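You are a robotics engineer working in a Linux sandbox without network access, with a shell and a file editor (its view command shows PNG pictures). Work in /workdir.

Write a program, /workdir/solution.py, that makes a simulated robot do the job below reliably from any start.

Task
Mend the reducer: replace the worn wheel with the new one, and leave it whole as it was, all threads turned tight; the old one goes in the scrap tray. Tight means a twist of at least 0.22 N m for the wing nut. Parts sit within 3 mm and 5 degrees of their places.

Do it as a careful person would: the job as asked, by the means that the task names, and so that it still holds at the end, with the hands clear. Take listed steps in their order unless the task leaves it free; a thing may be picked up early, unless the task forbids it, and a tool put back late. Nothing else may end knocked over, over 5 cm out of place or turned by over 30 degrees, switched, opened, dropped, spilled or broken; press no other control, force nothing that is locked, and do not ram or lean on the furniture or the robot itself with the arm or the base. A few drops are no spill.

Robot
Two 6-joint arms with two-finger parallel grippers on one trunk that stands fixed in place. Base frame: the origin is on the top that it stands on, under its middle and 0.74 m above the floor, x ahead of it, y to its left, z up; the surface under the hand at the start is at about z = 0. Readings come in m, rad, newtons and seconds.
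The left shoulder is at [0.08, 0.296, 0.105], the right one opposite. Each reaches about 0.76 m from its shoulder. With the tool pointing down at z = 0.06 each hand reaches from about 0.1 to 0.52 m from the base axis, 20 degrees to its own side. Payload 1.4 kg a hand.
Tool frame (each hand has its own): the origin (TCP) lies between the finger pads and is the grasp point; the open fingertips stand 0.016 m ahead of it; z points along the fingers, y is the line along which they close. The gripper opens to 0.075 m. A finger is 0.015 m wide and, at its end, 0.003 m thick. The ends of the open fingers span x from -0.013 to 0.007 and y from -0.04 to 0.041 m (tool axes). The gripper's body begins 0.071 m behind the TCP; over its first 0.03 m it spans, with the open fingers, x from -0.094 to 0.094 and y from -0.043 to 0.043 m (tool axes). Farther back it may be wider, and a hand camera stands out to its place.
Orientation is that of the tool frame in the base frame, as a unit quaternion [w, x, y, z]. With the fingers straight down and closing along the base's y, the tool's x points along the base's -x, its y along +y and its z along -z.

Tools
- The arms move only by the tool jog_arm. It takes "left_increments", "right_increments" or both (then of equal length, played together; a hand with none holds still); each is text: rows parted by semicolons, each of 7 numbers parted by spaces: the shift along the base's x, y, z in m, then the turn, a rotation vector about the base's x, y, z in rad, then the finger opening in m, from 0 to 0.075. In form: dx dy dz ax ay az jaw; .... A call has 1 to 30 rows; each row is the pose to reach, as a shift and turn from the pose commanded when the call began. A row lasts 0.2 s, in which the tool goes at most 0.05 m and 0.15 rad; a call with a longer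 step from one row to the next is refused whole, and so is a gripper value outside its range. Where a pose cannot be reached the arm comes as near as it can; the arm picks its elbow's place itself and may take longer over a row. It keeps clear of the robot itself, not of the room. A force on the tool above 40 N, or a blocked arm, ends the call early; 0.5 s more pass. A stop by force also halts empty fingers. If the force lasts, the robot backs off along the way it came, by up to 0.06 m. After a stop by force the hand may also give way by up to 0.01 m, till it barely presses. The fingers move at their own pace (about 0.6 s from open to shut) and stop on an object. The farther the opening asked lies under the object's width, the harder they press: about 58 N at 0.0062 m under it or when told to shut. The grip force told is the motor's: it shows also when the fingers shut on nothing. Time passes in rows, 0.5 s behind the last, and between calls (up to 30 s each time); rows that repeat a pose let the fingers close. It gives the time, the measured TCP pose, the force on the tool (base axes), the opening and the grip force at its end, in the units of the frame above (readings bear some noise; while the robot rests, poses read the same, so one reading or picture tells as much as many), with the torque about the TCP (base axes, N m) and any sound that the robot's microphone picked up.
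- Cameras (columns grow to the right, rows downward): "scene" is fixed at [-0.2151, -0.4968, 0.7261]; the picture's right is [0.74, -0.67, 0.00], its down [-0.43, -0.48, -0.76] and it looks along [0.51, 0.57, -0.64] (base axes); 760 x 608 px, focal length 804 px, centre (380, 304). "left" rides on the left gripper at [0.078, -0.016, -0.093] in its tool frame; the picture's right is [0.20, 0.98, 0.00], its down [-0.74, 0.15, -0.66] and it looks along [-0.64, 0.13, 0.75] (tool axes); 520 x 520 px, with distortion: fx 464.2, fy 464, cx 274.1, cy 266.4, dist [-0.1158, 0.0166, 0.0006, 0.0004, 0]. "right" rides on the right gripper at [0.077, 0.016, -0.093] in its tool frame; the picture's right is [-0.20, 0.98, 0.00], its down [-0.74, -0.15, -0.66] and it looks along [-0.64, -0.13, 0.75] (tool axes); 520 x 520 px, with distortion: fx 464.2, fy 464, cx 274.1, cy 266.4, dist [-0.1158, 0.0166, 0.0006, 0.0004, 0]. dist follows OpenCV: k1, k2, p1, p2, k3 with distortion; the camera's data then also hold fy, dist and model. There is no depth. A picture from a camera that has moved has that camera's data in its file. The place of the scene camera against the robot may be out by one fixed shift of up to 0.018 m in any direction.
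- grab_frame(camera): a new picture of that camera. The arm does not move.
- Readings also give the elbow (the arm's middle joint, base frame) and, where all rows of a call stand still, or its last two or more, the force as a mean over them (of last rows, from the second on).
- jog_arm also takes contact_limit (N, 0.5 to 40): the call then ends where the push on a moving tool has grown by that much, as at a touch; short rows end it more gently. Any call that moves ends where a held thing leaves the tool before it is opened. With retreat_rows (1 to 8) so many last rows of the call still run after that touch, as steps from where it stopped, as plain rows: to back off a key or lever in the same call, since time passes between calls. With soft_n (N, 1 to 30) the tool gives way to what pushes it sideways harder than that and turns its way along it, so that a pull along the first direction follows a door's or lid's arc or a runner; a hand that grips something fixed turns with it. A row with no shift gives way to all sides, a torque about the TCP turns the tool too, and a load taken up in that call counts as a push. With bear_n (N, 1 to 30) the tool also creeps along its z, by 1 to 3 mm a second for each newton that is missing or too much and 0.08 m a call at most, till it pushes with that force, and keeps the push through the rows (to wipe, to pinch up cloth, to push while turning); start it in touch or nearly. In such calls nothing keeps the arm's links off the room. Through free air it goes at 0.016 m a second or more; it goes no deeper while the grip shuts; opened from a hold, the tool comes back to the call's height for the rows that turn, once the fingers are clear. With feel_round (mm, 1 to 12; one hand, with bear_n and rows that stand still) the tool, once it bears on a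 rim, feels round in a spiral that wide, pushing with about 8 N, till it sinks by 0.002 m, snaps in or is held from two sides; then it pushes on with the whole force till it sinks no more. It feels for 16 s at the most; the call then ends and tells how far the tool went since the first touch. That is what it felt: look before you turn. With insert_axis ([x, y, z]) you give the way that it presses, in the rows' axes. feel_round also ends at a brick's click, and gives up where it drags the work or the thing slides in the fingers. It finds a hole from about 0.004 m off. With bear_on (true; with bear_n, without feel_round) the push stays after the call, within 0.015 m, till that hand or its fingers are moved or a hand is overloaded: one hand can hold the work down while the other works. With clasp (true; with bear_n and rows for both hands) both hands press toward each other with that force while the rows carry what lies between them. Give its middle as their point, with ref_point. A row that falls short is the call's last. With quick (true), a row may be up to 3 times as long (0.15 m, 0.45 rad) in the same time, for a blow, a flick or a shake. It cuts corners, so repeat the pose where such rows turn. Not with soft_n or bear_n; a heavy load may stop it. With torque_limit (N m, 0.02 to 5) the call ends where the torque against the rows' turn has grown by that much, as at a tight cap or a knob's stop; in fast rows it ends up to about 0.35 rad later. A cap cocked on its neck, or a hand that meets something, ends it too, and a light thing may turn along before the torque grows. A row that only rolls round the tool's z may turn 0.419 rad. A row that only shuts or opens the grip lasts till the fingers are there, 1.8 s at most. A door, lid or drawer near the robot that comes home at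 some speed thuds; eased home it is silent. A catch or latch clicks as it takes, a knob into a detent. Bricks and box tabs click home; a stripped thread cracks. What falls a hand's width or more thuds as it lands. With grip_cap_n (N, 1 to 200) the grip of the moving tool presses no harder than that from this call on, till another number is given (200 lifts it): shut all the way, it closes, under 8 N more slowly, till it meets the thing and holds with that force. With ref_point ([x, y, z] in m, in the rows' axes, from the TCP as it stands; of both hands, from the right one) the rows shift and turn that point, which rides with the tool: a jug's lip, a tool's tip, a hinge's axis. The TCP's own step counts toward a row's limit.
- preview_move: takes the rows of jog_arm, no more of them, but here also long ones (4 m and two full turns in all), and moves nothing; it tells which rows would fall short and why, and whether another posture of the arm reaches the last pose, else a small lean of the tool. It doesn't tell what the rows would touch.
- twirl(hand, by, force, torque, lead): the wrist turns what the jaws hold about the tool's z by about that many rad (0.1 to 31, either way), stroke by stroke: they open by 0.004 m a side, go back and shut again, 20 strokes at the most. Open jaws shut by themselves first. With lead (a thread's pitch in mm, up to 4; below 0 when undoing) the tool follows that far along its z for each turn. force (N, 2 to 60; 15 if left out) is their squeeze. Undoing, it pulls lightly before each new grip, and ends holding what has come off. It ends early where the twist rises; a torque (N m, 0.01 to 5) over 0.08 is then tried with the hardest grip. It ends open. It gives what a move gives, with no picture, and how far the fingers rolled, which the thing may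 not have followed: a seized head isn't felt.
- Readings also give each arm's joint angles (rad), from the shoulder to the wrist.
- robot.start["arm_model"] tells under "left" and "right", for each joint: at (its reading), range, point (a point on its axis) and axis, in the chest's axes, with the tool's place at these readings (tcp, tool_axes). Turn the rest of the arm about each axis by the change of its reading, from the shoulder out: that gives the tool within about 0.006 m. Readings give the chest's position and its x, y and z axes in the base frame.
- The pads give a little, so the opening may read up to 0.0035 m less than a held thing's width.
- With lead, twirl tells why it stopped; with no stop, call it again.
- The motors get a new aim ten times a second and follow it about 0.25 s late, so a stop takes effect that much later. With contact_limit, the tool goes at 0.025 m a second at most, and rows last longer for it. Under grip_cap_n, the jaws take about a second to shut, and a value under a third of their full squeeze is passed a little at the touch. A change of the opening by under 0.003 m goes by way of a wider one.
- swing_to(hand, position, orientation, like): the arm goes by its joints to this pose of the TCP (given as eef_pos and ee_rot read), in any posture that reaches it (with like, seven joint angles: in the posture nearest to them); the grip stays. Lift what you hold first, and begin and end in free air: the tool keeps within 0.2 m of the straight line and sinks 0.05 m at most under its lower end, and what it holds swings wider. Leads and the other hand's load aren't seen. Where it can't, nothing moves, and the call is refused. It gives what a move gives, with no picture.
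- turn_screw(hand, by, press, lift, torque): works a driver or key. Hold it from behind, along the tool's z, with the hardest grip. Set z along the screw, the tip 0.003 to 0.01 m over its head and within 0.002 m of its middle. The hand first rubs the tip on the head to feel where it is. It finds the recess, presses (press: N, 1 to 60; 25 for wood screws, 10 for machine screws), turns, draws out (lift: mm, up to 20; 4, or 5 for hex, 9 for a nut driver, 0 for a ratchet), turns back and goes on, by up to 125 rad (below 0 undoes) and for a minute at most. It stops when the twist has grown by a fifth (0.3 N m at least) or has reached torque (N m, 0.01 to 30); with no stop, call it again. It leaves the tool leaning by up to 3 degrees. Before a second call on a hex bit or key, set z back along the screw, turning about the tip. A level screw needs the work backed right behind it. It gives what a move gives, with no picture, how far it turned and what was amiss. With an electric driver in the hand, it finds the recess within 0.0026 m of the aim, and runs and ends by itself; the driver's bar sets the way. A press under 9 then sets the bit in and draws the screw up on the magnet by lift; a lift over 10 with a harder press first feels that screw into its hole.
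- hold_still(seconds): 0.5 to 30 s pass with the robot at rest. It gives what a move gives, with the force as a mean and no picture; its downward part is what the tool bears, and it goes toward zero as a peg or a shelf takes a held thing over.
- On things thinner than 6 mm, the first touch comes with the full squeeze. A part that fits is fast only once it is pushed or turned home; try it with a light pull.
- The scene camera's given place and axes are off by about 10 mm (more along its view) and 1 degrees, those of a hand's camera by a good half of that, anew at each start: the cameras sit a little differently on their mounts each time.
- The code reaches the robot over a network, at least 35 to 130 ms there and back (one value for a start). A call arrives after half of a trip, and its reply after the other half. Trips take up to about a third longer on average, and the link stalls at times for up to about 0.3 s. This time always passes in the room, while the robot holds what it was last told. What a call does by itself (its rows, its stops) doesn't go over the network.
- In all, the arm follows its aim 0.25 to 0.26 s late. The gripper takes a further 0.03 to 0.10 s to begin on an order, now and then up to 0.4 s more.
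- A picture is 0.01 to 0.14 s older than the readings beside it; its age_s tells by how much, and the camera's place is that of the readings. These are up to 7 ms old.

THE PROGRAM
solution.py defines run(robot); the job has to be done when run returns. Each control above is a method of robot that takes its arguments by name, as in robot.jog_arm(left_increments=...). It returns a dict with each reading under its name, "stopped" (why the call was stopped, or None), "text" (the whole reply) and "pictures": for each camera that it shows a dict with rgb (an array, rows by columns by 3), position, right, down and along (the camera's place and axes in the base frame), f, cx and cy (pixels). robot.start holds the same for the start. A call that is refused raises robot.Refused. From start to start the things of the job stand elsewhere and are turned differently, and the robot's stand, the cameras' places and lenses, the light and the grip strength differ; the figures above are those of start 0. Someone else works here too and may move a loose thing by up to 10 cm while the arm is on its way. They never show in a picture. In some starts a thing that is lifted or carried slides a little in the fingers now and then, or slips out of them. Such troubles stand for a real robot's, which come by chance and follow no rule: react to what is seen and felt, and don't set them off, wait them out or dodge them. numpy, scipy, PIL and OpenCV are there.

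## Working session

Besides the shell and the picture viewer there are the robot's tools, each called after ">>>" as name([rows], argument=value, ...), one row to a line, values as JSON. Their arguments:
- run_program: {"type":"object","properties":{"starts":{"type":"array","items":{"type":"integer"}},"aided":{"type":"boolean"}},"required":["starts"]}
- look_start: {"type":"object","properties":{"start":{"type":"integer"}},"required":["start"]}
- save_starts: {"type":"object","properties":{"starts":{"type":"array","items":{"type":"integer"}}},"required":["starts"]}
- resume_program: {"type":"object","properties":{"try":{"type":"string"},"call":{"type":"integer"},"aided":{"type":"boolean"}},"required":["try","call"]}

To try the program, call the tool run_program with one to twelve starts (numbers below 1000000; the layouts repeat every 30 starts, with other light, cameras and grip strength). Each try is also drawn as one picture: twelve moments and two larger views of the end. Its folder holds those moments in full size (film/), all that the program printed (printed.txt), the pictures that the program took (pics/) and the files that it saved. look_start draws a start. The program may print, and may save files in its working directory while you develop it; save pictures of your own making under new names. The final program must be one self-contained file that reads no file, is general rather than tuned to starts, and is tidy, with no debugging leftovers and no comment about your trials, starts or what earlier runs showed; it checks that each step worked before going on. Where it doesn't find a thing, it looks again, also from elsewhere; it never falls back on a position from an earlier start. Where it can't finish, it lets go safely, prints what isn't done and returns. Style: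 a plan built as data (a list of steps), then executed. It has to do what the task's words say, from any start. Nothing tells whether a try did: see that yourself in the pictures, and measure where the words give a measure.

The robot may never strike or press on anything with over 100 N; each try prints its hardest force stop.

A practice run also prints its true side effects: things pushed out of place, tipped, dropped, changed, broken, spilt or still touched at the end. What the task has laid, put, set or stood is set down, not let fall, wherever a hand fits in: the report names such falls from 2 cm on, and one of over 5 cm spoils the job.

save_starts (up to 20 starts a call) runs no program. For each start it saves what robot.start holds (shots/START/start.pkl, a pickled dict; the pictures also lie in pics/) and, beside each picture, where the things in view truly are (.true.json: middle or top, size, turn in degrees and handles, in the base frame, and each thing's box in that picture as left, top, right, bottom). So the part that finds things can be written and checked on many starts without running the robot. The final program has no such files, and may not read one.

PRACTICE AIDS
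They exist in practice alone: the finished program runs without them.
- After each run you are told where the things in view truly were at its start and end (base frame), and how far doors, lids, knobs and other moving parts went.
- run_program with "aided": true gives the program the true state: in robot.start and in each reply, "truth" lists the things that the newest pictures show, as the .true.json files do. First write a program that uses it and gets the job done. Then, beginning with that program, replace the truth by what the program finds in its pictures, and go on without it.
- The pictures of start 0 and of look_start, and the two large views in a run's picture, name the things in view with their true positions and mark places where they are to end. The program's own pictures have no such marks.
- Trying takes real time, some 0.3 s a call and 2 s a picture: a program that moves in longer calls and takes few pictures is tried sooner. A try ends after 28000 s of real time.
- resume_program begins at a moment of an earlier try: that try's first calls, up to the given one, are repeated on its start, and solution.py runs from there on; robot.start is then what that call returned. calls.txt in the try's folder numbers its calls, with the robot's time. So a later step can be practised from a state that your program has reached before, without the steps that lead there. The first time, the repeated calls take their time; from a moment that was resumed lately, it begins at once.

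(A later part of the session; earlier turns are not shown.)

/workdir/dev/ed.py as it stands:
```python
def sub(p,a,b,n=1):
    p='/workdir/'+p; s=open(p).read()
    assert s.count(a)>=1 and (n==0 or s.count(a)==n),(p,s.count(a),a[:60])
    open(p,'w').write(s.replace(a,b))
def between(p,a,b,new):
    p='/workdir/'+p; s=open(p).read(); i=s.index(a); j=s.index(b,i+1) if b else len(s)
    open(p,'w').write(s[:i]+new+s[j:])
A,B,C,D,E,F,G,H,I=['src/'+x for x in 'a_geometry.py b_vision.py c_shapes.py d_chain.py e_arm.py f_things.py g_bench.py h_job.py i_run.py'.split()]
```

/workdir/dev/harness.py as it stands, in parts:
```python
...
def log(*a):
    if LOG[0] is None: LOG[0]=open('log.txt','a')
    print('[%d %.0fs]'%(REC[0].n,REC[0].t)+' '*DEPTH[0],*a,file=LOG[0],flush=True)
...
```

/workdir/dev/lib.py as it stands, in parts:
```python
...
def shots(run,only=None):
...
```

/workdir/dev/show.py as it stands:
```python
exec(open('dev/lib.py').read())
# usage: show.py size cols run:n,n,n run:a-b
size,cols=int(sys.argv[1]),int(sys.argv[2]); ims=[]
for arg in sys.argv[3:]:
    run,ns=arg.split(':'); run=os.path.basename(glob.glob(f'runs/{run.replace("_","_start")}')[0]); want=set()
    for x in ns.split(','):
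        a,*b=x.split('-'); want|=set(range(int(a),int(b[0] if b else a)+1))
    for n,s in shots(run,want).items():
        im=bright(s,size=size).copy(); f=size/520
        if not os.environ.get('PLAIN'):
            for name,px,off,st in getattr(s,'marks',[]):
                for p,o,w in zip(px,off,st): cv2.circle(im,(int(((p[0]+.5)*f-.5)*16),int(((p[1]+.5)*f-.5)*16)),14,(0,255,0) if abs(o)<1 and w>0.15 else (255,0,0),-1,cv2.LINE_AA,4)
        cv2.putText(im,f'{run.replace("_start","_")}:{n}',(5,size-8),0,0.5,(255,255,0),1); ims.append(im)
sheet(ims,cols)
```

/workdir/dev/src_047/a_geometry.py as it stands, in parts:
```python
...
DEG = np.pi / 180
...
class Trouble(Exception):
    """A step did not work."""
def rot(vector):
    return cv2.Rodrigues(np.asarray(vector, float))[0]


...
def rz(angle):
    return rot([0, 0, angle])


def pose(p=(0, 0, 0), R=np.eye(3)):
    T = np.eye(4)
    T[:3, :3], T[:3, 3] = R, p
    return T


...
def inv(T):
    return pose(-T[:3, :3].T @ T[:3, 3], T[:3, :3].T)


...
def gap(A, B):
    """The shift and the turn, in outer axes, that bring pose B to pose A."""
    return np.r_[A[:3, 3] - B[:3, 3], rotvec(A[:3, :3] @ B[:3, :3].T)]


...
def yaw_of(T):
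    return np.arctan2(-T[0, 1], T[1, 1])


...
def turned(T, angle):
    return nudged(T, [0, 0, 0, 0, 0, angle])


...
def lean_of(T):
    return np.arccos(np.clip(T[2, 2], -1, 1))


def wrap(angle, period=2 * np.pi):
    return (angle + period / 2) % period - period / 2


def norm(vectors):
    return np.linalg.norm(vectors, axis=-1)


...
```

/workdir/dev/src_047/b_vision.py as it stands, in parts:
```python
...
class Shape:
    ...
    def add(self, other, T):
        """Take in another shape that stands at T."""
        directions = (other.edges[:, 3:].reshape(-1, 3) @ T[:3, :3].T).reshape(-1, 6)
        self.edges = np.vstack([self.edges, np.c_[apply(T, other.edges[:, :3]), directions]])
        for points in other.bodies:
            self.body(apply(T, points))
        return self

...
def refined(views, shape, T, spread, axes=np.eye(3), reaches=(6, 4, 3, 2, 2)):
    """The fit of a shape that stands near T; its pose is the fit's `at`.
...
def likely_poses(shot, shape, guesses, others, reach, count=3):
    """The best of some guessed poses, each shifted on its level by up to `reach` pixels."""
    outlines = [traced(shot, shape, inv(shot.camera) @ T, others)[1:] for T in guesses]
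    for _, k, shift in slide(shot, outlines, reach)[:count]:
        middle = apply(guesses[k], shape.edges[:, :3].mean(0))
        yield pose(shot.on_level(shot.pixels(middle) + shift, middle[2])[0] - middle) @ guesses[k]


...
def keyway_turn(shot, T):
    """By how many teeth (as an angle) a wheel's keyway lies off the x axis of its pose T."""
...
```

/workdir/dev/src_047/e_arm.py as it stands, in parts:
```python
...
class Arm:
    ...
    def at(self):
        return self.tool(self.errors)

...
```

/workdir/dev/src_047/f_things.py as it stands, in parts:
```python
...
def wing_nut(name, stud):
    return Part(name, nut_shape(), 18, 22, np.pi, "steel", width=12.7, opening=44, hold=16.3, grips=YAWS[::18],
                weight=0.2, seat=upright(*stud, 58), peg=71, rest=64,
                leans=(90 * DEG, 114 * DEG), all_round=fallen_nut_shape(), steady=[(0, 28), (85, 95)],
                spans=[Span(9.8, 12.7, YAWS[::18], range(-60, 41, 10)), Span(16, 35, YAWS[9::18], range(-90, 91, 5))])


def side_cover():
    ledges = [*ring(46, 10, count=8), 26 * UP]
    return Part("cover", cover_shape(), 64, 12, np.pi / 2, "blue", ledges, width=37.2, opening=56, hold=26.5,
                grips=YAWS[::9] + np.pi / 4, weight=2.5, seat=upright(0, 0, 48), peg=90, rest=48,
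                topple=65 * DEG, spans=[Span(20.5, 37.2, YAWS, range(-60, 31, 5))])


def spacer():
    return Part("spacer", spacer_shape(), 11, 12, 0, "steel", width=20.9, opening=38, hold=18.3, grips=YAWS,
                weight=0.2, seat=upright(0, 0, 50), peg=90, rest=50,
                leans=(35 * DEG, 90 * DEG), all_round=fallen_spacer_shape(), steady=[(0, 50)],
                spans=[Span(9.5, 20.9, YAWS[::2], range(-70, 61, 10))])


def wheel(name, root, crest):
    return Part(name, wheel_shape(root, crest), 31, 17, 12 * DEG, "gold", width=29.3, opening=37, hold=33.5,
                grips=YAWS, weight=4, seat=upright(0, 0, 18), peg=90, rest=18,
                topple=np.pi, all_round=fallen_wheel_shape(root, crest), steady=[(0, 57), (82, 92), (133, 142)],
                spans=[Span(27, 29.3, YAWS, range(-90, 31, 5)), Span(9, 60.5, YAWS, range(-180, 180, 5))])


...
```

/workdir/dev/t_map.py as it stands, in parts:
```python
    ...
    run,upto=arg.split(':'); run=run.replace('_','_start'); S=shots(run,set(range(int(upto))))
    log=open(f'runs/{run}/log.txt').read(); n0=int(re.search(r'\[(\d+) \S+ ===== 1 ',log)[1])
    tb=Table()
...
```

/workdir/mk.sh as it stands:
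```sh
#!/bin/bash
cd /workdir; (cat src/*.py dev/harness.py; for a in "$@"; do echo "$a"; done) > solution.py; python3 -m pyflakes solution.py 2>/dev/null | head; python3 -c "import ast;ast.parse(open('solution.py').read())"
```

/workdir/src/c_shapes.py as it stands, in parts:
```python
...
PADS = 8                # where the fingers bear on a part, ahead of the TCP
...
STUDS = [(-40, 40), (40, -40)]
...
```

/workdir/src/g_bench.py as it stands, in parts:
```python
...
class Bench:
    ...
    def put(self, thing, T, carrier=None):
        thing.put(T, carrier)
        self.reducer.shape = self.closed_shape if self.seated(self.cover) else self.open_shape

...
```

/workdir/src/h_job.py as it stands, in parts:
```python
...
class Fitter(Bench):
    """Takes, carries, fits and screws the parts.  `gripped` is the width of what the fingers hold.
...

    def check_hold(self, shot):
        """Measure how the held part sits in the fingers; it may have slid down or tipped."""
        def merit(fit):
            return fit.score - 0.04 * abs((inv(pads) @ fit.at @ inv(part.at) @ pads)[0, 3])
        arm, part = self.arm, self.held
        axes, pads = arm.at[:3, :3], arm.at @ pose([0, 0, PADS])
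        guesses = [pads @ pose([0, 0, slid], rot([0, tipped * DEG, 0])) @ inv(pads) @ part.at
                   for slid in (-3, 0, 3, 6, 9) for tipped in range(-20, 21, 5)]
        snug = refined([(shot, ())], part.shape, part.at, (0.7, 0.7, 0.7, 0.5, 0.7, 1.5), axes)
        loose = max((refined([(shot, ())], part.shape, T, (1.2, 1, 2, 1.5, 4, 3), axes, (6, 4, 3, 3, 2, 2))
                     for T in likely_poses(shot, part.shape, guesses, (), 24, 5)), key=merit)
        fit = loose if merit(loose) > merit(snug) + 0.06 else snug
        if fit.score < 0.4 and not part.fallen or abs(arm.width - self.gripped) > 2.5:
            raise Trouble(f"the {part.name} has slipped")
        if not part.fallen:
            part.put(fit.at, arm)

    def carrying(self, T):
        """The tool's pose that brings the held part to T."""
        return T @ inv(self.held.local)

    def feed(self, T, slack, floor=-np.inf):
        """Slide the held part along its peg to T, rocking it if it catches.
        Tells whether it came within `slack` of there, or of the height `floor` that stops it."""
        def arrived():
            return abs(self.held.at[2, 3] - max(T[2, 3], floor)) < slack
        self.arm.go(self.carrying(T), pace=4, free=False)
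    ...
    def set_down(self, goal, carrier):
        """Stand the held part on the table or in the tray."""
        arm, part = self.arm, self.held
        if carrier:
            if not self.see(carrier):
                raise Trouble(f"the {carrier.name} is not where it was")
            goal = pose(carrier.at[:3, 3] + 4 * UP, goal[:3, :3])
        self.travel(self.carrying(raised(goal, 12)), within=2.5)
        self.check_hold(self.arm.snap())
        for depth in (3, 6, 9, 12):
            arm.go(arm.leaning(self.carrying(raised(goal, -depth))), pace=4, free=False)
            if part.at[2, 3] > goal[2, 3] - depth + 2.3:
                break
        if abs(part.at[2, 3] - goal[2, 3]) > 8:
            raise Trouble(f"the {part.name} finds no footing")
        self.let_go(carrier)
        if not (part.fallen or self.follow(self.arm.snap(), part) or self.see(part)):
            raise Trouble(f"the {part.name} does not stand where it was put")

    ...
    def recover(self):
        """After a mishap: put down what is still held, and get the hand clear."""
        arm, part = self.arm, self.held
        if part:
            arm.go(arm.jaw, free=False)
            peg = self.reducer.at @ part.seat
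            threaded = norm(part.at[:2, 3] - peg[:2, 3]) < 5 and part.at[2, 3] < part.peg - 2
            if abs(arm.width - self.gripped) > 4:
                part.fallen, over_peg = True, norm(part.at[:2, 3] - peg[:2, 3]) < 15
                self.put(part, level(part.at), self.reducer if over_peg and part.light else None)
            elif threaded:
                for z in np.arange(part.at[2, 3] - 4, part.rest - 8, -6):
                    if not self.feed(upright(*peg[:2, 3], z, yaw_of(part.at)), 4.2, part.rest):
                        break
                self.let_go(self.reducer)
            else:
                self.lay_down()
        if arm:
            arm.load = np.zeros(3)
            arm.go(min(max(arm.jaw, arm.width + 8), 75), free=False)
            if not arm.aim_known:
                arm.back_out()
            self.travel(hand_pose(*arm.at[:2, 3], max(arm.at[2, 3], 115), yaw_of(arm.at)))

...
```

```bash
cd /workdir; grep -c TROUBLE runs/049_*/log.txt | tr '\n' ' '; awk '/===== 12/{f=1} f' runs/049_start321/log.txt | grep -v preview | head -48 | cut -c1-190
```

```text
runs/049_start161/log.txt:0 runs/049_start191/log.txt:0 runs/049_start293/log.txt:0 runs/049_start321/log.txt:19 runs/049_start392/log.txt:0 runs/049_start393/log.txt:0 runs/049_start397/log.txt:0 runs/049_start401/log.txt:0 [378 536s] ===== 12 fit the cover
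[378 536s] find cover ...
[379 540s]  travel  left hand [247.9 323.7  97.2] y6.6 l0.2 w 74.7 calls 1
[380 540s]  recognise True sc 0.91/0.91/0.91/0.91/0.91/0.91 n264 cover [284.4 329.2  -0.4] y39.9 l0.0 TRUE [302 331 0] y-50.0 l0
[380 540s] find True cover [284.4 329.2  -0.4] y39.9 l0.0
[384 540s] next_leg cost 0.1 grip 315 goal [201.6 148.   48. ] y-0.4 l0.0 reducer cover [284.4 329.2  -0.4] y39.9 l0.0
[384 540s] take cover 5.50 ...
[385 543s]   travel  left hand [284.9 329.4  50.9] y-4.8 l0.1 w 63.7 calls 1
[386 543s]   follow True sc 0.89 n248 cover [285.1 328.4  -0.5] y39.8 l0.0 TRUE [302 331 0] y-50.0 l0
[389 545s]   follow True sc 0.89 n249 cover [284.5 328.5  -0.3] y40.0 l0.0 TRUE [302 331 0] y-50.0 l0
[391 548s]   shut  left hand [284.2 327.8  25.8] y-5.3 l0.5 w 37.3 calls 1 cover [284.5 328.5  -0.3] y40.0 l0.0
[391 548s]  grasp  cover [284.5 328.5  -0.3] y40.0 l0.0
[393 549s]  check_hold  sc 0.86/0.85/0.86/0.86/0.86/0.86 n239 local [-0.6  0.2 25.7] rot [ 0.2 -0.5] cover [285.5 328.5  10.5] y40.1 l0.4 TRUE [303 331 10] y-50.0 l0
[393 549s] take  cover [285.5 328.5  10.5] y40.1 l0.4
[393 549s] slide_on cover [201.6 148.   48. ] y-0.4 l0.0 ...
[394 553s]  travel  left hand [202.9 149.9 130.5] y-45.3 l0.9 w 37.3 calls 1
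[395 553s]  check_hold  sc 0.88/0.88/0.68/0.88/0.88/0.88 n239 local [-0.6  0.2 25.8] rot [ 0.2 -0.5] cover [203.2 149.4 104.7] y-0.0 l0.4 TRUE [222 151 104] y-90.0 l0
[395 553s]  sight True sc 1.00 n26 reducer [201.3 148.1   0. ] y-0.4 l0.0 TRUE [220 150 4] y179.0 l0
[397 554s]  check_hold  sc 0.84/0.84/0.64/0.84/0.84/0.64 n240 local [-0.6  0.2 25.7] rot [ 0.2 -0.5] cover [201.  148.1  91.9] y-0.6 l0.2 TRUE [219 150 91] y-90.0 l0
[397 554s]  sight True sc 0.99 n27 reducer [201.4 148.1   0. ] y-0.4 l0.0 TRUE [220 150 4] y179.0 l0
[401 558s]  feed True to 85.0 calls 1 cover [201.1 148.   84.4] y-0.5 l0.1
[402 559s]  feed True to 78.2 calls 1 cover [201.  148.8  77.8] y-0.5 l0.2
[403 560s]  feed True to 71.3 calls 1 cover [202.  147.5  71.4] y-0.5 l0.1
[404 561s]  feed True to 64.5 calls 1 cover [202.  147.7  68.3] y-0.5 l0.1
[411 578s]  feed False to 57.7 calls 7 cover [202.4 147.9  65.1] y-4.5 l0.9
[412 580s]  feed True to 73.1 calls 1 cover [201.4 148.1  72.2] y-4.9 l0.3
[413 581s]  feed True to 83.1 calls 1 cover [201.9 148.4  82.5] y-4.8 l0.0
[414 582s]  feed True to 93.0 calls 1 cover [201.8 148.4  92.2] y-4.6 l0.1
[415 582s]   !!!! TROUBLE the cover has slipped
[415 582s]   check_hold failed 0.17/0.29/0.39/0.33/0.26/0.36  TRUE [220 150 88] y-89.0 l2
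[415 582s] recover  ...
[416 583s]  lay_down  ...
[417 583s]   first_clear hand [287.4 295.9  26.3] y0.0 l0.0 w 37.2 cost 0.01 of best 0.01 part tilt 1
[417 583s]   set_down cover [288.  296.1   0.6] y45.3 l0.5 ...
[418 586s]    travel  left hand [288.8 296.   39.5] y-0.7 l0.1 w 36.8 calls 1
[419 586s]     !!!! TROUBLE the cover has slipped
[419 586s]     check_hold failed 0.14/0.19/0.31/0.24/0.26/0.31  TRUE [306 299 4] y-37.0 l3
[419 586s] recover  ...
[420 588s]  lay_down  ...
[421 588s]   first_clear hand [287.4 296.1  26.3] y-20.0 l0.0 w 37.2 cost 0.02 of best 0.02 part tilt 1
[421 588s]   set_down cover [288.1 296.    0.6] y25.3 l0.5 ...
[422 590s]    travel  left hand [287.4 296.6  37. ] y-19.9 l0.1 w 36.8 calls 1
[423 590s]     !!!! TROUBLE the cover has slipped
[423 590s]     check_hold failed 0.14/0.32/0.22/0.24/0.27/0.32  TRUE [305 299 1] y-57.0 l3
[423 590s] recover  ...
[424 592s]  lay_down  ...
[425 592s]   first_clear hand [287.5 295.7  26.3] y20.0 l0.0 w 37.2 cost 0.03 of best 0.03 part tilt 1
[425 592s]   set_down cover [288.  296.1   0.6] y65.3 l0.5 ...
```

```bash
cd /workdir && python3 dev/show.py 400 3 049_321:397,415,419; grep -h "feed .*cover" runs/04[0-9]_*/log.txt runs/03[5-9]*/log.txt | awk '{k=$4" "$6" calls>1:"($8>1)} {c[k]++} END{for(k in c) print k,c[k]}' | sort | grep -v "calls>1:0" 
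```

```text
False 57.7 calls>1:1 1
```

View /workdir/pics/a.png

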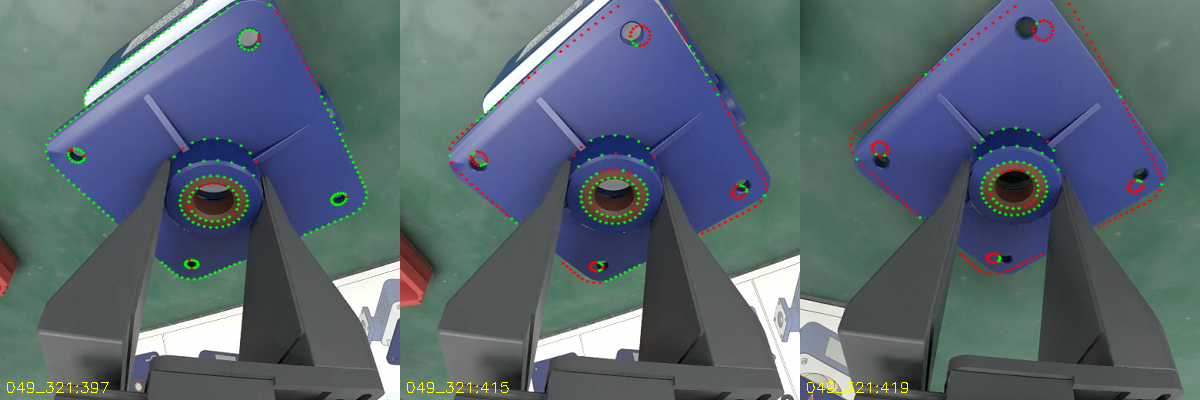

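```bash
cd /workdir && grep -c "check_hold failed" runs/03[3-9]_*/log.txt runs/04*/log.txt | grep -v ":0" | tr '\n' ' '; echo; python3 - <<'EOF'
import glob,re,collections,numpy as np
S=collections.defaultdict(list)
for f in glob.glob('runs/03[5-9]_*/log.txt')+glob.glob('runs/04*/log.txt'):
    for l in open(f):
        m=re.search(r'check_hold  sc (\S+) n\d+ local .*? rot \[.*?\] ([a-z ]+) \[',l)
        if m: S[m[2].replace('first ','').replace('second ','')].append(max(map(float,m[1].split('/'))))
for k,v in S.items(): print(k,len(v),np.percentile(v,[0,1,5,25,50,95]).round(2))
EOF
grep -n -A14 "^def likely_poses" src/b_vision.py; grep -n -A12 "^def refined" src/b_vision.py
```

```text
runs/034_start224/log.txt:1 runs/038_start279/log.txt:1 runs/038_start281/log.txt:1 runs/041_start326/log.txt:1 runs/049_start321/log.txt:17 
wing nut 481 [0.62 0.65 0.67 0.72 0.75 0.84]
cover 263 [0.76 0.78 0.8  0.84 0.85 0.88]
spacer 264 [0.55 0.67 0.7  0.76 0.8  0.88]
worn wheel 177 [0.57 0.58 0.6  0.63 0.66 0.72]
new wheel 199 [0.57 0.72 0.76 0.81 0.83 0.86]
273:def likely_poses(shot, shape, guesses, others, reach, count=3):
274-    """The best of some guessed poses, each shifted on its level by up to `reach` pixels."""
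275-    outlines = [traced(shot, shape, inv(shot.camera) @ T, others)[1:] for T in guesses]
276-    for _, k, shift in slide(shot, outlines, reach)[:count]:
277-        middle = apply(guesses[k], shape.edges[:, :3].mean(0))
278-        yield pose(shot.on_level(shot.pixels(middle) + shift, middle[2])[0] - middle) @ guesses[k]
279-
280-
281-def distinct(scored, apart, count):
282-    """The best few of some (score, place), of which no two are nearer than `apart`."""
283-    best = []
284-    for score, place in sorted(scored, key=lambda pair: -pair[0]):
285-        if len(best) < count and all(norm(place - other) > apart for _, other in best):
286-            best.append((score, place))
287-    return best
259:def refined(views, shape, T, spread, axes=np.eye(3), reaches=(6, 4, 3, 2, 2)):
260-    """The fit of a shape that stands near T; its pose is the fit's `at`.
261-    views: pictures, each with the things that may hide the shape in it.
262-    spread: the likely shifts (mm) and turns (degrees) in the given axes."""
263-    def placed(x):
264-        return frame @ nudged(np.eye(4), x) @ inv(frame) @ T
265-    frame = pose(apply(T, shape.edges[:, :3].mean(0)), axes)
266-    fit = Fit(lambda x: [(shot, shape, inv(shot.camera) @ placed(x), others) for shot, others in views],
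267-              np.multiply(spread, [1, 1, 1, DEG, DEG, DEG]), reaches)
268-    fit.at = placed(fit.x)
269-    fit.score *= min(1, fit.count / 30)
270-    return fit
271-
```

```bash
cd /workdir && for r in 034_start224 038_start279 038_start281 041_start326; do echo == $r; grep -v preview runs/$r/log.txt | grep -B2 -A4 "check_hold failed" | cut -c1-170; done
python3 - <<'EOF'
exec(open('dev/ed.py').read())
between(H,'    def check_hold(self, shot):','    def carrying(self, T):','''    def check_hold(self, shot):
        """Measure how the held part sits in the fingers; it may have slid down, tipped or turned.
        If the picture does not show that, the part counts as fallen."""
        def merit(fit):
            return fit.score - 0.04 * abs((inv(pads) @ fit.at @ inv(part.at) @ pads)[0, 3])
        arm, part = self.arm, self.held
        axes, pads = arm.at[:3, :3], arm.at @ pose([0, 0, PADS])
        if self.lost_hold():
            raise Trouble(f"the {part.name} has slipped out")
        if part.fallen:
            return
        fit = refined([(shot, ())], part.shape, part.at, (0.7, 0.7, 0.7, 0.5, 0.7, 1.5), axes)
        for turns in ([0], (-14, -10, -6, -3, 3, 6, 10, 14)):
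            guesses = [pads @ pose([0, 0, slid], rot([0, tipped * DEG, 0]) @ rz(turn * DEG)) @ inv(pads) @ part.at
                       for slid in (-3, 0, 3, 6, 9) for tipped in range(-20, 21, 5) for turn in turns]
            loose = max((refined([(shot, ())], part.shape, T, (1.2, 1, 2, 1.5, 4, 3), axes, (6, 4, 3, 3, 2, 2))
                         for T in likely_poses(shot, part.shape, guesses, (), 24, 5)), key=merit)
            fit = loose if merit(loose) > merit(fit) + 0.06 else fit
            if fit.score > 0.55:
                break
        if fit.score < 0.4 or abs(arm.width - self.gripped) > 2.5:
            part.fallen = True
            raise Trouble(f"the {part.name} has slipped")
        part.put(fit.at, arm)

''')
sub(H,'''    def check_hold(self, shot):''','''    def lost_hold(self):
        return abs(self.arm.width - self.gripped) > 4

    def check_hold(self, shot):''')
sub(H,'''            if abs(arm.width - self.gripped) > 4:
''','''            if self.lost_hold():
''')
sub(H,'''        if abs(part.at[2, 3] - goal[2, 3]) > 8:
''','''        if not -8 < part.at[2, 3] - goal[2, 3] < (14 if part.fallen else 8):
''')
EOF
cat dev/ck.py; sed -n 1,40p dev/lib.py
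```

```text
== 034_start224
[312 483s]  travel  left hand [234.9  54.4 142.9] y-79.0 l0.5 w 23.2 calls 1
[313 483s]   !!!! TROUBLE the new wheel has slipped
[313 483s]   check_hold failed 0.13/0.26/0.25/0.26/0.23/0.28  TRUE [201 16 48] y-173.0 l10
[313 483s] recover  ...
[314 484s]  ! jog_arm: stopped in row 1 (left hand): the held thing left the tool; the commanded pose is now the measured one
[314 484s]  !!!! TROUBLE the left arm was stopped: stopped in row 1 (left hand): the held thing left the tool; the commanded pose is now the measured one
[314 484s] recover  ...
== 038_start279
[284 420s]  travel  left hand [239.8 146.8 137.4] y0.9 l0.8 w 29.3 calls 1
[285 420s]   !!!! TROUBLE the new wheel has slipped
[285 420s]   check_hold failed 0.38/0.40/0.45/0.50/0.53/0.38  TRUE [222 151 101] y175.0 l1
[285 420s] recover  ...
[286 421s]  lay_down  ...
[287 421s]   first_clear hand [128.1  51.9  34.1] y-80.0 l0.0 w 29.3 cost 0.01 of best 0.01 part tilt 0
[287 421s]   set_down new wheel [128.   52.    0.2] y99.5 l0.4 ...
== 038_start281
[273 406s]  travel  left hand [144.5 503.3  30.7] y70.0 l0.7 w 11.5 calls 1
[274 406s]   !!!! TROUBLE the spacer has slipped
[274 406s]   check_hold failed 0.38/0.81/0.84/0.74/0.65/0.63  TRUE [155 503 0] y30.0 l0
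[274 406s] recover  ...
[275 407s]  ! jog_arm: stopped in row 2 (left hand): the held thing left the tool; the commanded pose is now the measured one
[275 407s]  !!!! TROUBLE the left arm was stopped: stopped in row 2 (left hand): the held thing left the tool; the commanded pose is now the measured one
[275 407s] recover  ...
== 041_start326
[333 492s]  grasp  spacer [261.3 226.1   0.4] y36.5 l0.0
[335 494s]   !!!! TROUBLE the spacer has slipped
[335 494s]   check_hold failed 0.39/0.41/0.42/0.35/0.37/0.40  TRUE [263 223 14] y-69.0 l0
[335 494s] recover  ...
[336 495s]  lay_down  ...
[337 495s]   first_clear hand [112.   48.   17.7] y-80.0 l0.0 w 20.9 cost 0.00 of best 0.00 part tilt 0
[337 495s]   set_down spacer [112.  48.   0.] y-120.0 l0.2 ...
exec(open('/workdir/dev/lib.py').read())
import gzip
class U(pickle.Unpickler):
    def persistent_load(s,i): return None if i=='robot' else globals()[i[1]]
def ck(run,n): return U(gzip.open(f'/workdir/runs/{run}/ck_{n}.pkl','rb')).load()[0]
def mapim(job):
    t=job.table; h=t.heights(job.besides(),0)
    im=np.zeros((*h.shape,3),np.uint8); im[t.viewed]=(90,90,90); im[t.bare]=(0,130,0); im[...,2]=np.where(h>0,np.clip(120+h,0,255),im[...,2]); im[...,0]=np.where(t.slope>0,200,im[...,0])
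    return cv2.resize(im[::-1,::-1],None,fx=3,fy=3,interpolation=cv2.INTER_NEAREST)
import glob,pickle,sys,os
for _f in sorted(glob.glob('/workdir/src/*.py')): exec(compile(open(_f).read(),_f,'exec'))
from PIL import Image
np.set_printoptions(precision=2,suppress=True,linewidth=200)
def overlay(details,crop=None,scale=2,size=None):
    shot=details[0][0]
    if crop is None:
        P=np.vstack([d[2] for d in details]); c=(P.min(0)+P.max(0))/2; h=(P.max(0)-P.min(0)).max()/2+15; crop=(c[0]-h,c[1]-h,2*h)
    if size: scale=size/crop[2]
    n=int(round(crop[2]*scale))
    M=np.array([[scale,0,-crop[0]*scale],[0,scale,-crop[1]*scale]],float)
    im=cv2.warpAffine((255*(shot.rgb/255)**0.75).astype('uint8'),M,(n,n),flags=cv2.INTER_CUBIC)
    for _,rows,px,nm,off,st in details:
        for p,o,s in zip(px,off,st):
            q=(p-crop[:2])*scale
            cv2.circle(im,(int(q[0]*16),int(q[1]*16)),20,(0,255,0) if abs(o)<1 and s>0.15 else (255,0,0),-1,cv2.LINE_AA,4)
    return im
def sheet(ims,cols,name='pics/a.png'):
    h,w=ims[0].shape[:2]; W=Image.new('RGB',(cols*w,h*((len(ims)+cols-1)//cols)))
    for i,m in enumerate(ims): W.paste(Image.fromarray(np.asarray(m,'uint8')),((i%cols)*w,(i//cols)*h))
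    W.save(name)
def rpose(r,h):
    w,x,y,z=r[h+'_ee_rot']
    return pose(1000*np.array(r[h+'_eef_pos']),Rotation.from_quat([x,y,z,w]).as_matrix())
def trace(*a): pass
def shots(run,only=None):
    out={}
    with open(f'/workdir/runs/{run}/shots.pkl','rb') as f:
        while True:
            try: d=pickle.load(f)
            except EOFError: return out
            if only is not None and d['n'] not in only: continue
            d['picture']['rgb']=cv2.imdecode(d['picture']['rgb'],-1); d['clear']=cv2.imdecode(d['clear'],-1)
            s=Shot(d['picture'],d.get('tint',np.ones(3))); s.__dict__.update(d); out[d['n']]=s
def bright(s,crop=None,size=None):
    im=(255*(s.picture['rgb']/255)**0.75).astype('uint8')
    if crop: im=im[crop[1]:crop[1]+crop[2],crop[0]:crop[0]+crop[2]]
    return cv2.resize(im,(size,size),interpolation=cv2.INTER_CUBIC) if size else im
```

```bash
cd /workdir && cat > dev/t_hold2.py <<'EOF'
exec(open('/workdir/dev/lib.py').read())
import re,time,types
def mk(name):
    return side_cover() if name=='cover' else spacer() if name=='spacer' else wheel(name,1.16,0.39) if name=='worn wheel' else wheel(name,1.89,0.95) if name=='new wheel' else wing_nut(name,STUDS[0])
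def trial(s,name,pert=np.eye(4)):
    j=Fitter.__new__(Fitter); arm=types.SimpleNamespace(at=s.camera@inv(s.mount),width=s.width); part=mk(name)
    j.arms=[arm]; j.arm=arm; j.parts=[part]; j.gripped=part.width
    pads=arm.at@pose([0,0,PADS]); part.put(pads@pert@inv(pads)@s.things[name],arm); t=time.time()
    try: j.check_hold(s)
    except Trouble as e: return None,time.time()-t
    return part.at,time.time()-t
for run,n,name in [('049_start321',415,'cover'),('049_start321',419,'cover'),('049_start321',423,'cover'),('038_start279',285,'new wheel'),('041_start326',335,'spacer')]:
    s=shots(run,[n])[n]; T,t=trial(s,name)
    print(run,n,'%.1fs'%t,None if T is None else (T[:3,3].round(1),round(yaw_of(T)/DEG,1),round(lean_of(T)/DEG,1)),'was',s.things[name][:3,3].round(1),round(yaw_of(s.things[name])/DEG,1))
rng=np.random.default_rng(1)
for run in sys.argv[1:]:
    L=[(int(m[1]),m[2]) for m in re.finditer(r'\[(\d+) \d+s\]\s+check_hold  sc \S+ n\d+ local .*? rot \[.*?\] ([a-z ]+) \[',open(f'runs/{run}/log.txt').read())]
    S=shots(run,[n for n,_ in L]); o=[]
    for n,name in L:
        T0,_=trial(S[n],name); turn=rng.choice([-1,1])*rng.uniform(4,14)
        T,t=trial(S[n],name,inv(pose([0,0,rng.uniform(0,8)],rot([0,rng.uniform(-12,12)*DEG,0])@rz(turn*DEG))))
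        o.append('%s t%.0f:%s'%(name[-5:].strip(),turn,'FAIL' if T is None else '%.1fmm/%.0fd'%(norm(gap(T,T0)[:3]),gap(T,T0)[5]/DEG)))
    print(run,'; '.join(o))
EOF
timeout 550 python3 dev/t_hold2.py 049_start392
```

```text
049_start321 415 0.4s (array([201.9, 148.3,  90.3]), np.float64(1.0), np.float64(2.1)) was [201.8 148.4  92.2] -4.6
049_start321 419 0.4s (array([289.4, 296.1,   6.9]), np.float64(52.0), np.float64(2.7)) was [289.4 296.2  13.7] 44.6
049_start321 423 0.4s (array([288.1, 296.5,   4.4]), np.float64(32.8), np.float64(2.9)) was [288.1 296.6  11.3] 25.4
038_start279 285 0.3s (array([239.5, 147.2, 101.3]), np.float64(175.8), np.float64(0.6)) was [239.4 147.1 103.5] -179.5
041_start326 335 0.2s None was [261.4 226.5  13.2] 36.5
049_start392 g nut t-14:5.9mm/-16d; g nut t7:0.3mm/0d; g nut t-9:0.4mm/0d; g nut t-9:1.3mm/-12d; cover t-9:0.0mm/-0d; cover t-6:0.1mm/0d; pacer t-9:1.3mm/-9d; pacer t-11:2.1mm/-11d; wheel t14:0.8mm/12d; wheel t-10:0.3mm/-12d; wheel t4:0.7mm/12d; wheel t5:0.2mm/-0d; wheel t-7:0.2mm/-0d; wheel t9:0.5mm/12d; wheel t11:0.6mm/12d; pacer t12:0.6mm/12d; pacer t-13:0.6mm/-13d; pacer t7:0.9mm/7d; cover t-12:0.0mm/0d; cover t10:0.0mm/-0d; cover t9:0.0mm/-0d; g nut t-10:2.2mm/-11d; g nut t-12:0.6mm/0d; g nut t6:3.4mm/5d; g nut t5:0.9mm/0d; g nut t8:1.4mm/5d; g nut t8:0.2mm/0d
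```

```bash
cd /workdir && grep -n -A16 "^def keyway_turn" src/b_vision.py; cat > dev/t_key.py <<'EOF'
exec(open('/workdir/dev/t_hold2.py').read().split('for run,n,name')[0])
import collections
c=collections.Counter(); bad=[]
for d in sorted(glob.glob('runs/04[0-9]_*/shots.pkl')+glob.glob('runs/038_*/shots.pkl')):
    run=d.split('/')[1]
    L=[int(m[1]) for m in re.finditer(r'\[(\d+) \d+s\]\s+check_hold  sc \S+ n\d+ local .*? rot \[.*?\] new wheel \[',open(f'runs/{run}/log.txt').read())]
    if not L: continue
    S=shots(run,L)
    for n in L:
        if n not in S: continue
        T,_=trial(S[n],'new wheel')
        if T is None: c['none']+=1; continue
        k=round(wrap(keyway_turn(S[n],T))/DEG); c[k]+=1
        if k: bad.append((run,n,k))
print(c,bad)
EOF
timeout 570 python3 dev/t_key.py
```

```text
369:def keyway_turn(shot, T):
370-    """By how many teeth (as an angle) a wheel's keyway lies off the x axis of its pose T."""
371-    grey, turns = shot.rgb.mean(2) + 10, np.arange(30) * 12 * DEG
372-
373-    def brightness(radius):
374-        patch = box((radius - 0.4, radius, radius + 0.4), np.linspace(-1.5, 1.5, 5), [32])
375-        return np.log(sample(grey, shot.pixels(apply(T, [patch @ rz(a).T for a in turns]))))
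376-    slot, face = brightness(9.1), brightness(11.8)
377-    return turns[np.argmax(np.abs(face - slot).mean(1) + 0.5 * (face - slot).mean(1))]
378-
379-
380-def key_turn(shot, T):
381-    """By what angle the dark key on the bare shaft lies off the x axis of a wheel's seat T; 0 if it does not show."""
382-    grey, turns = shot.rgb.max(2) + 10, np.arange(-45, 46) * DEG
383-
384-    def brightness(across):
385-        patch = box([9.3], across, range(3, 16, 2))
Counter({0: 190, -12: 2, -36: 1}) [('045_start380', 336, -12), ('045_start380', 339, -12), ('049_start293', 335, -36)]
```

```bash
cd /workdir && for a in "045_start380 33[3-9]" "049_start293 33[3-9]"; do set -- $a; grep -E "^\[$2 " runs/$1/log.txt | grep -v preview | grep check_hold | cut -c1-200; done; python3 dev/show.py 330 3 045_380:336,339 049_293:335
```

```text
[334 503s]  check_hold  sc 0.83/0.84/0.84/0.83/0.82/0.84 n175 local [ 0.1 -0.  33.2] rot [ 0.2 -0. ] new wheel [130.   -3.6   9.7] y-149.6 l0.2 TRUE [133 -4 8] y-150.0 l0
[336 506s]  check_hold  sc 0.81/0.81/0.79/0.80/0.78/0.82 n176 local [ 0.1 -0.1 33.2] rot [0.1 0. ] new wheel [217.4  99.2 100.9] y-179.8 l0.5 TRUE [221 98 100] y180.0 l0
[339 508s]  check_hold  sc 0.81/0.81/0.81/0.80/0.78/0.50 n176 local [ 0.1 -0.1 33.2] rot [0.2 0. ] new wheel [216.8  99.6  92.5] y-179.9 l0.3 TRUE [220 100 92] y180.0 l0
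[335 484s]  check_hold  sc 0.71/0.72/0.71/0.71/0.72/0.72 n175 local [-2.5  0.1 36.2] rot [ 0.8 -0.2] new wheel [ 62.3 158.2  16.2] y46.6 l0.5 TRUE [60 155 15] y46.0 l0
[337 491s]  check_hold  sc 0.49/0.46/0.57/0.55/0.50/0.51 n177 local [-2.  -0.7 36.5] rot [0.4 0.7] new wheel [224.1  53.1 109.5] y-179.7 l0.3 TRUE [220 49 107] y178.0 l2
```

View /workdir/pics/a.png

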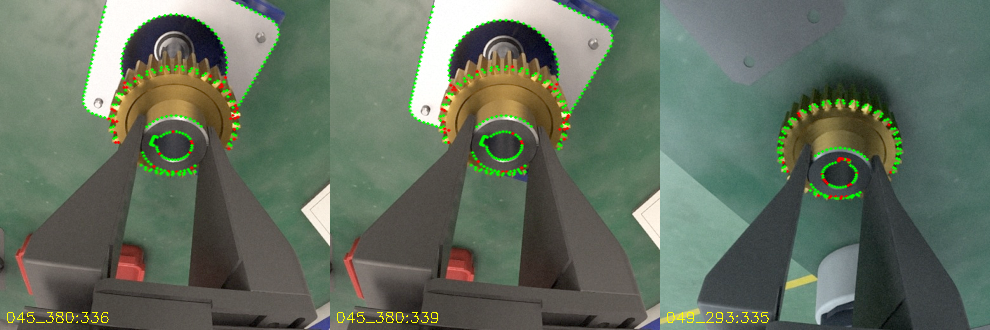

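```bash
cd /workdir && python3 - <<'EOF'
import glob,re,collections,numpy as np
R=collections.defaultdict(list); n=set()
for f in sorted(glob.glob('runs/029_*/log.txt')+glob.glob('runs/03*/log.txt')+glob.glob('runs/04*/log.txt')):
    st=int(re.search(r'start(\d+)',f)[1]); n.add(st); last=None; ev=[]; drop=0
    for l in open(f):
        if 'test drop' in l: drop=12
        drop-=1
        if ' shut ' in l: last=None
        m=re.search(r'check_hold  sc \S+ n\d+ local \[(.*?)\] rot \[(.*?)\] ([a-z ]+) \[',l)
        if m:
            v=np.array((m[1]+' '+m[2]).split(),float)
            if last is not None and (abs(v[2]-last[2])>1.8 or abs(v[0]-last[0])>1.8): ev.append(m[3].split()[-1][:3])
            last=v
        if 'TROUBLE' in l and ('left the tool' in l or 'tipped' in l) and drop<0: ev.append('OUT' if 'left the' in l else 'tip'); drop=5
    if ev: R[st].append(f[5:8]+':'+','.join(ev[:5]))
print(len(n),len(R))
print('; '.join('%d %s'%(k,' '.join(v)) for k,v in sorted(R.items())))
EOF
./mk.sh
```

```text
122 64
69 037:OUT; 93 029:cov,spa,whe,whe,whe; 96 029:cov,spa,whe,OUT,OUT; 97 029:cov,spa,whe,spa,cov; 101 029:cov,spa,whe,whe,spa; 102 029:cov,spa,whe,whe,OUT; 106 029:cov,spa,whe,whe,spa; 109 029:cov,spa,whe,spa,cov; 110 029:cov,spa,whe,spa,cov; 111 029:cov,spa,whe,spa,cov; 115 029:cov,spa,whe,spa,cov; 118 029:cov,spa,whe,spa,cov; 131 029:cov,spa,whe,spa,cov; 140 030:cov,spa,whe,spa,cov; 142 030:cov,OUT; 143 030:cov,spa,whe,spa,cov; 144 030:OUT,cov,OUT; 146 030:cov,spa,whe,spa,cov; 147 030:cov,spa,whe,spa,cov; 149 030:cov,spa,whe,whe,whe; 150 031:cov,spa,whe,cov; 151 031:cov,spa,whe,cov; 152 031:cov,spa,whe,cov; 154 030:cov,spa,whe,spa,cov; 155 030:nut,cov,spa,whe,spa; 156 030:cov,spa,whe,spa,cov; 157 031:cov,spa,whe,cov; 158 031:cov,spa,OUT,whe,cov; 159 031:cov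,spa,whe,cov; 160 031:cov,spa,whe,cov; 162 031:cov,spa,whe,cov; 163 031:cov,spa,whe,cov; 165 031:cov,spa,whe,cov; 166 031:cov,spa,whe,cov; 183 031:cov,spa,whe,cov; 190 033:whe,OUT,OUT; 192 032:OUT 033:OUT,OUT,OUT,OUT; 193 032:OUT,whe; 194 032:OUT,whe,whe 033:cov; 198 033:OUT,OUT,whe; 200 032:whe,OUT,OUT,OUT; 202 033:OUT,whe,whe,whe,whe; 203 033:nut,OUT; 220 034:whe; 224 034:OUT,whe,OUT; 265 038:cov,whe; 270 038:whe,tip; 279 038:whe; 281 038:OUT; 309 038:whe; 316 040:OUT; 321 046:whe,whe,OUT 049:OUT; 325 041:whe,OUT; 328 041:OUT,OUT; 331 041:whe; 360 045:whe; 373 045:whe,OUT; 374 045:whe; 376 045:OUT,OUT 046:whe; 380 045:OUT; 382 045:whe,whe; 386 046:cov; 389 046:OUT; 393 049:whe
```

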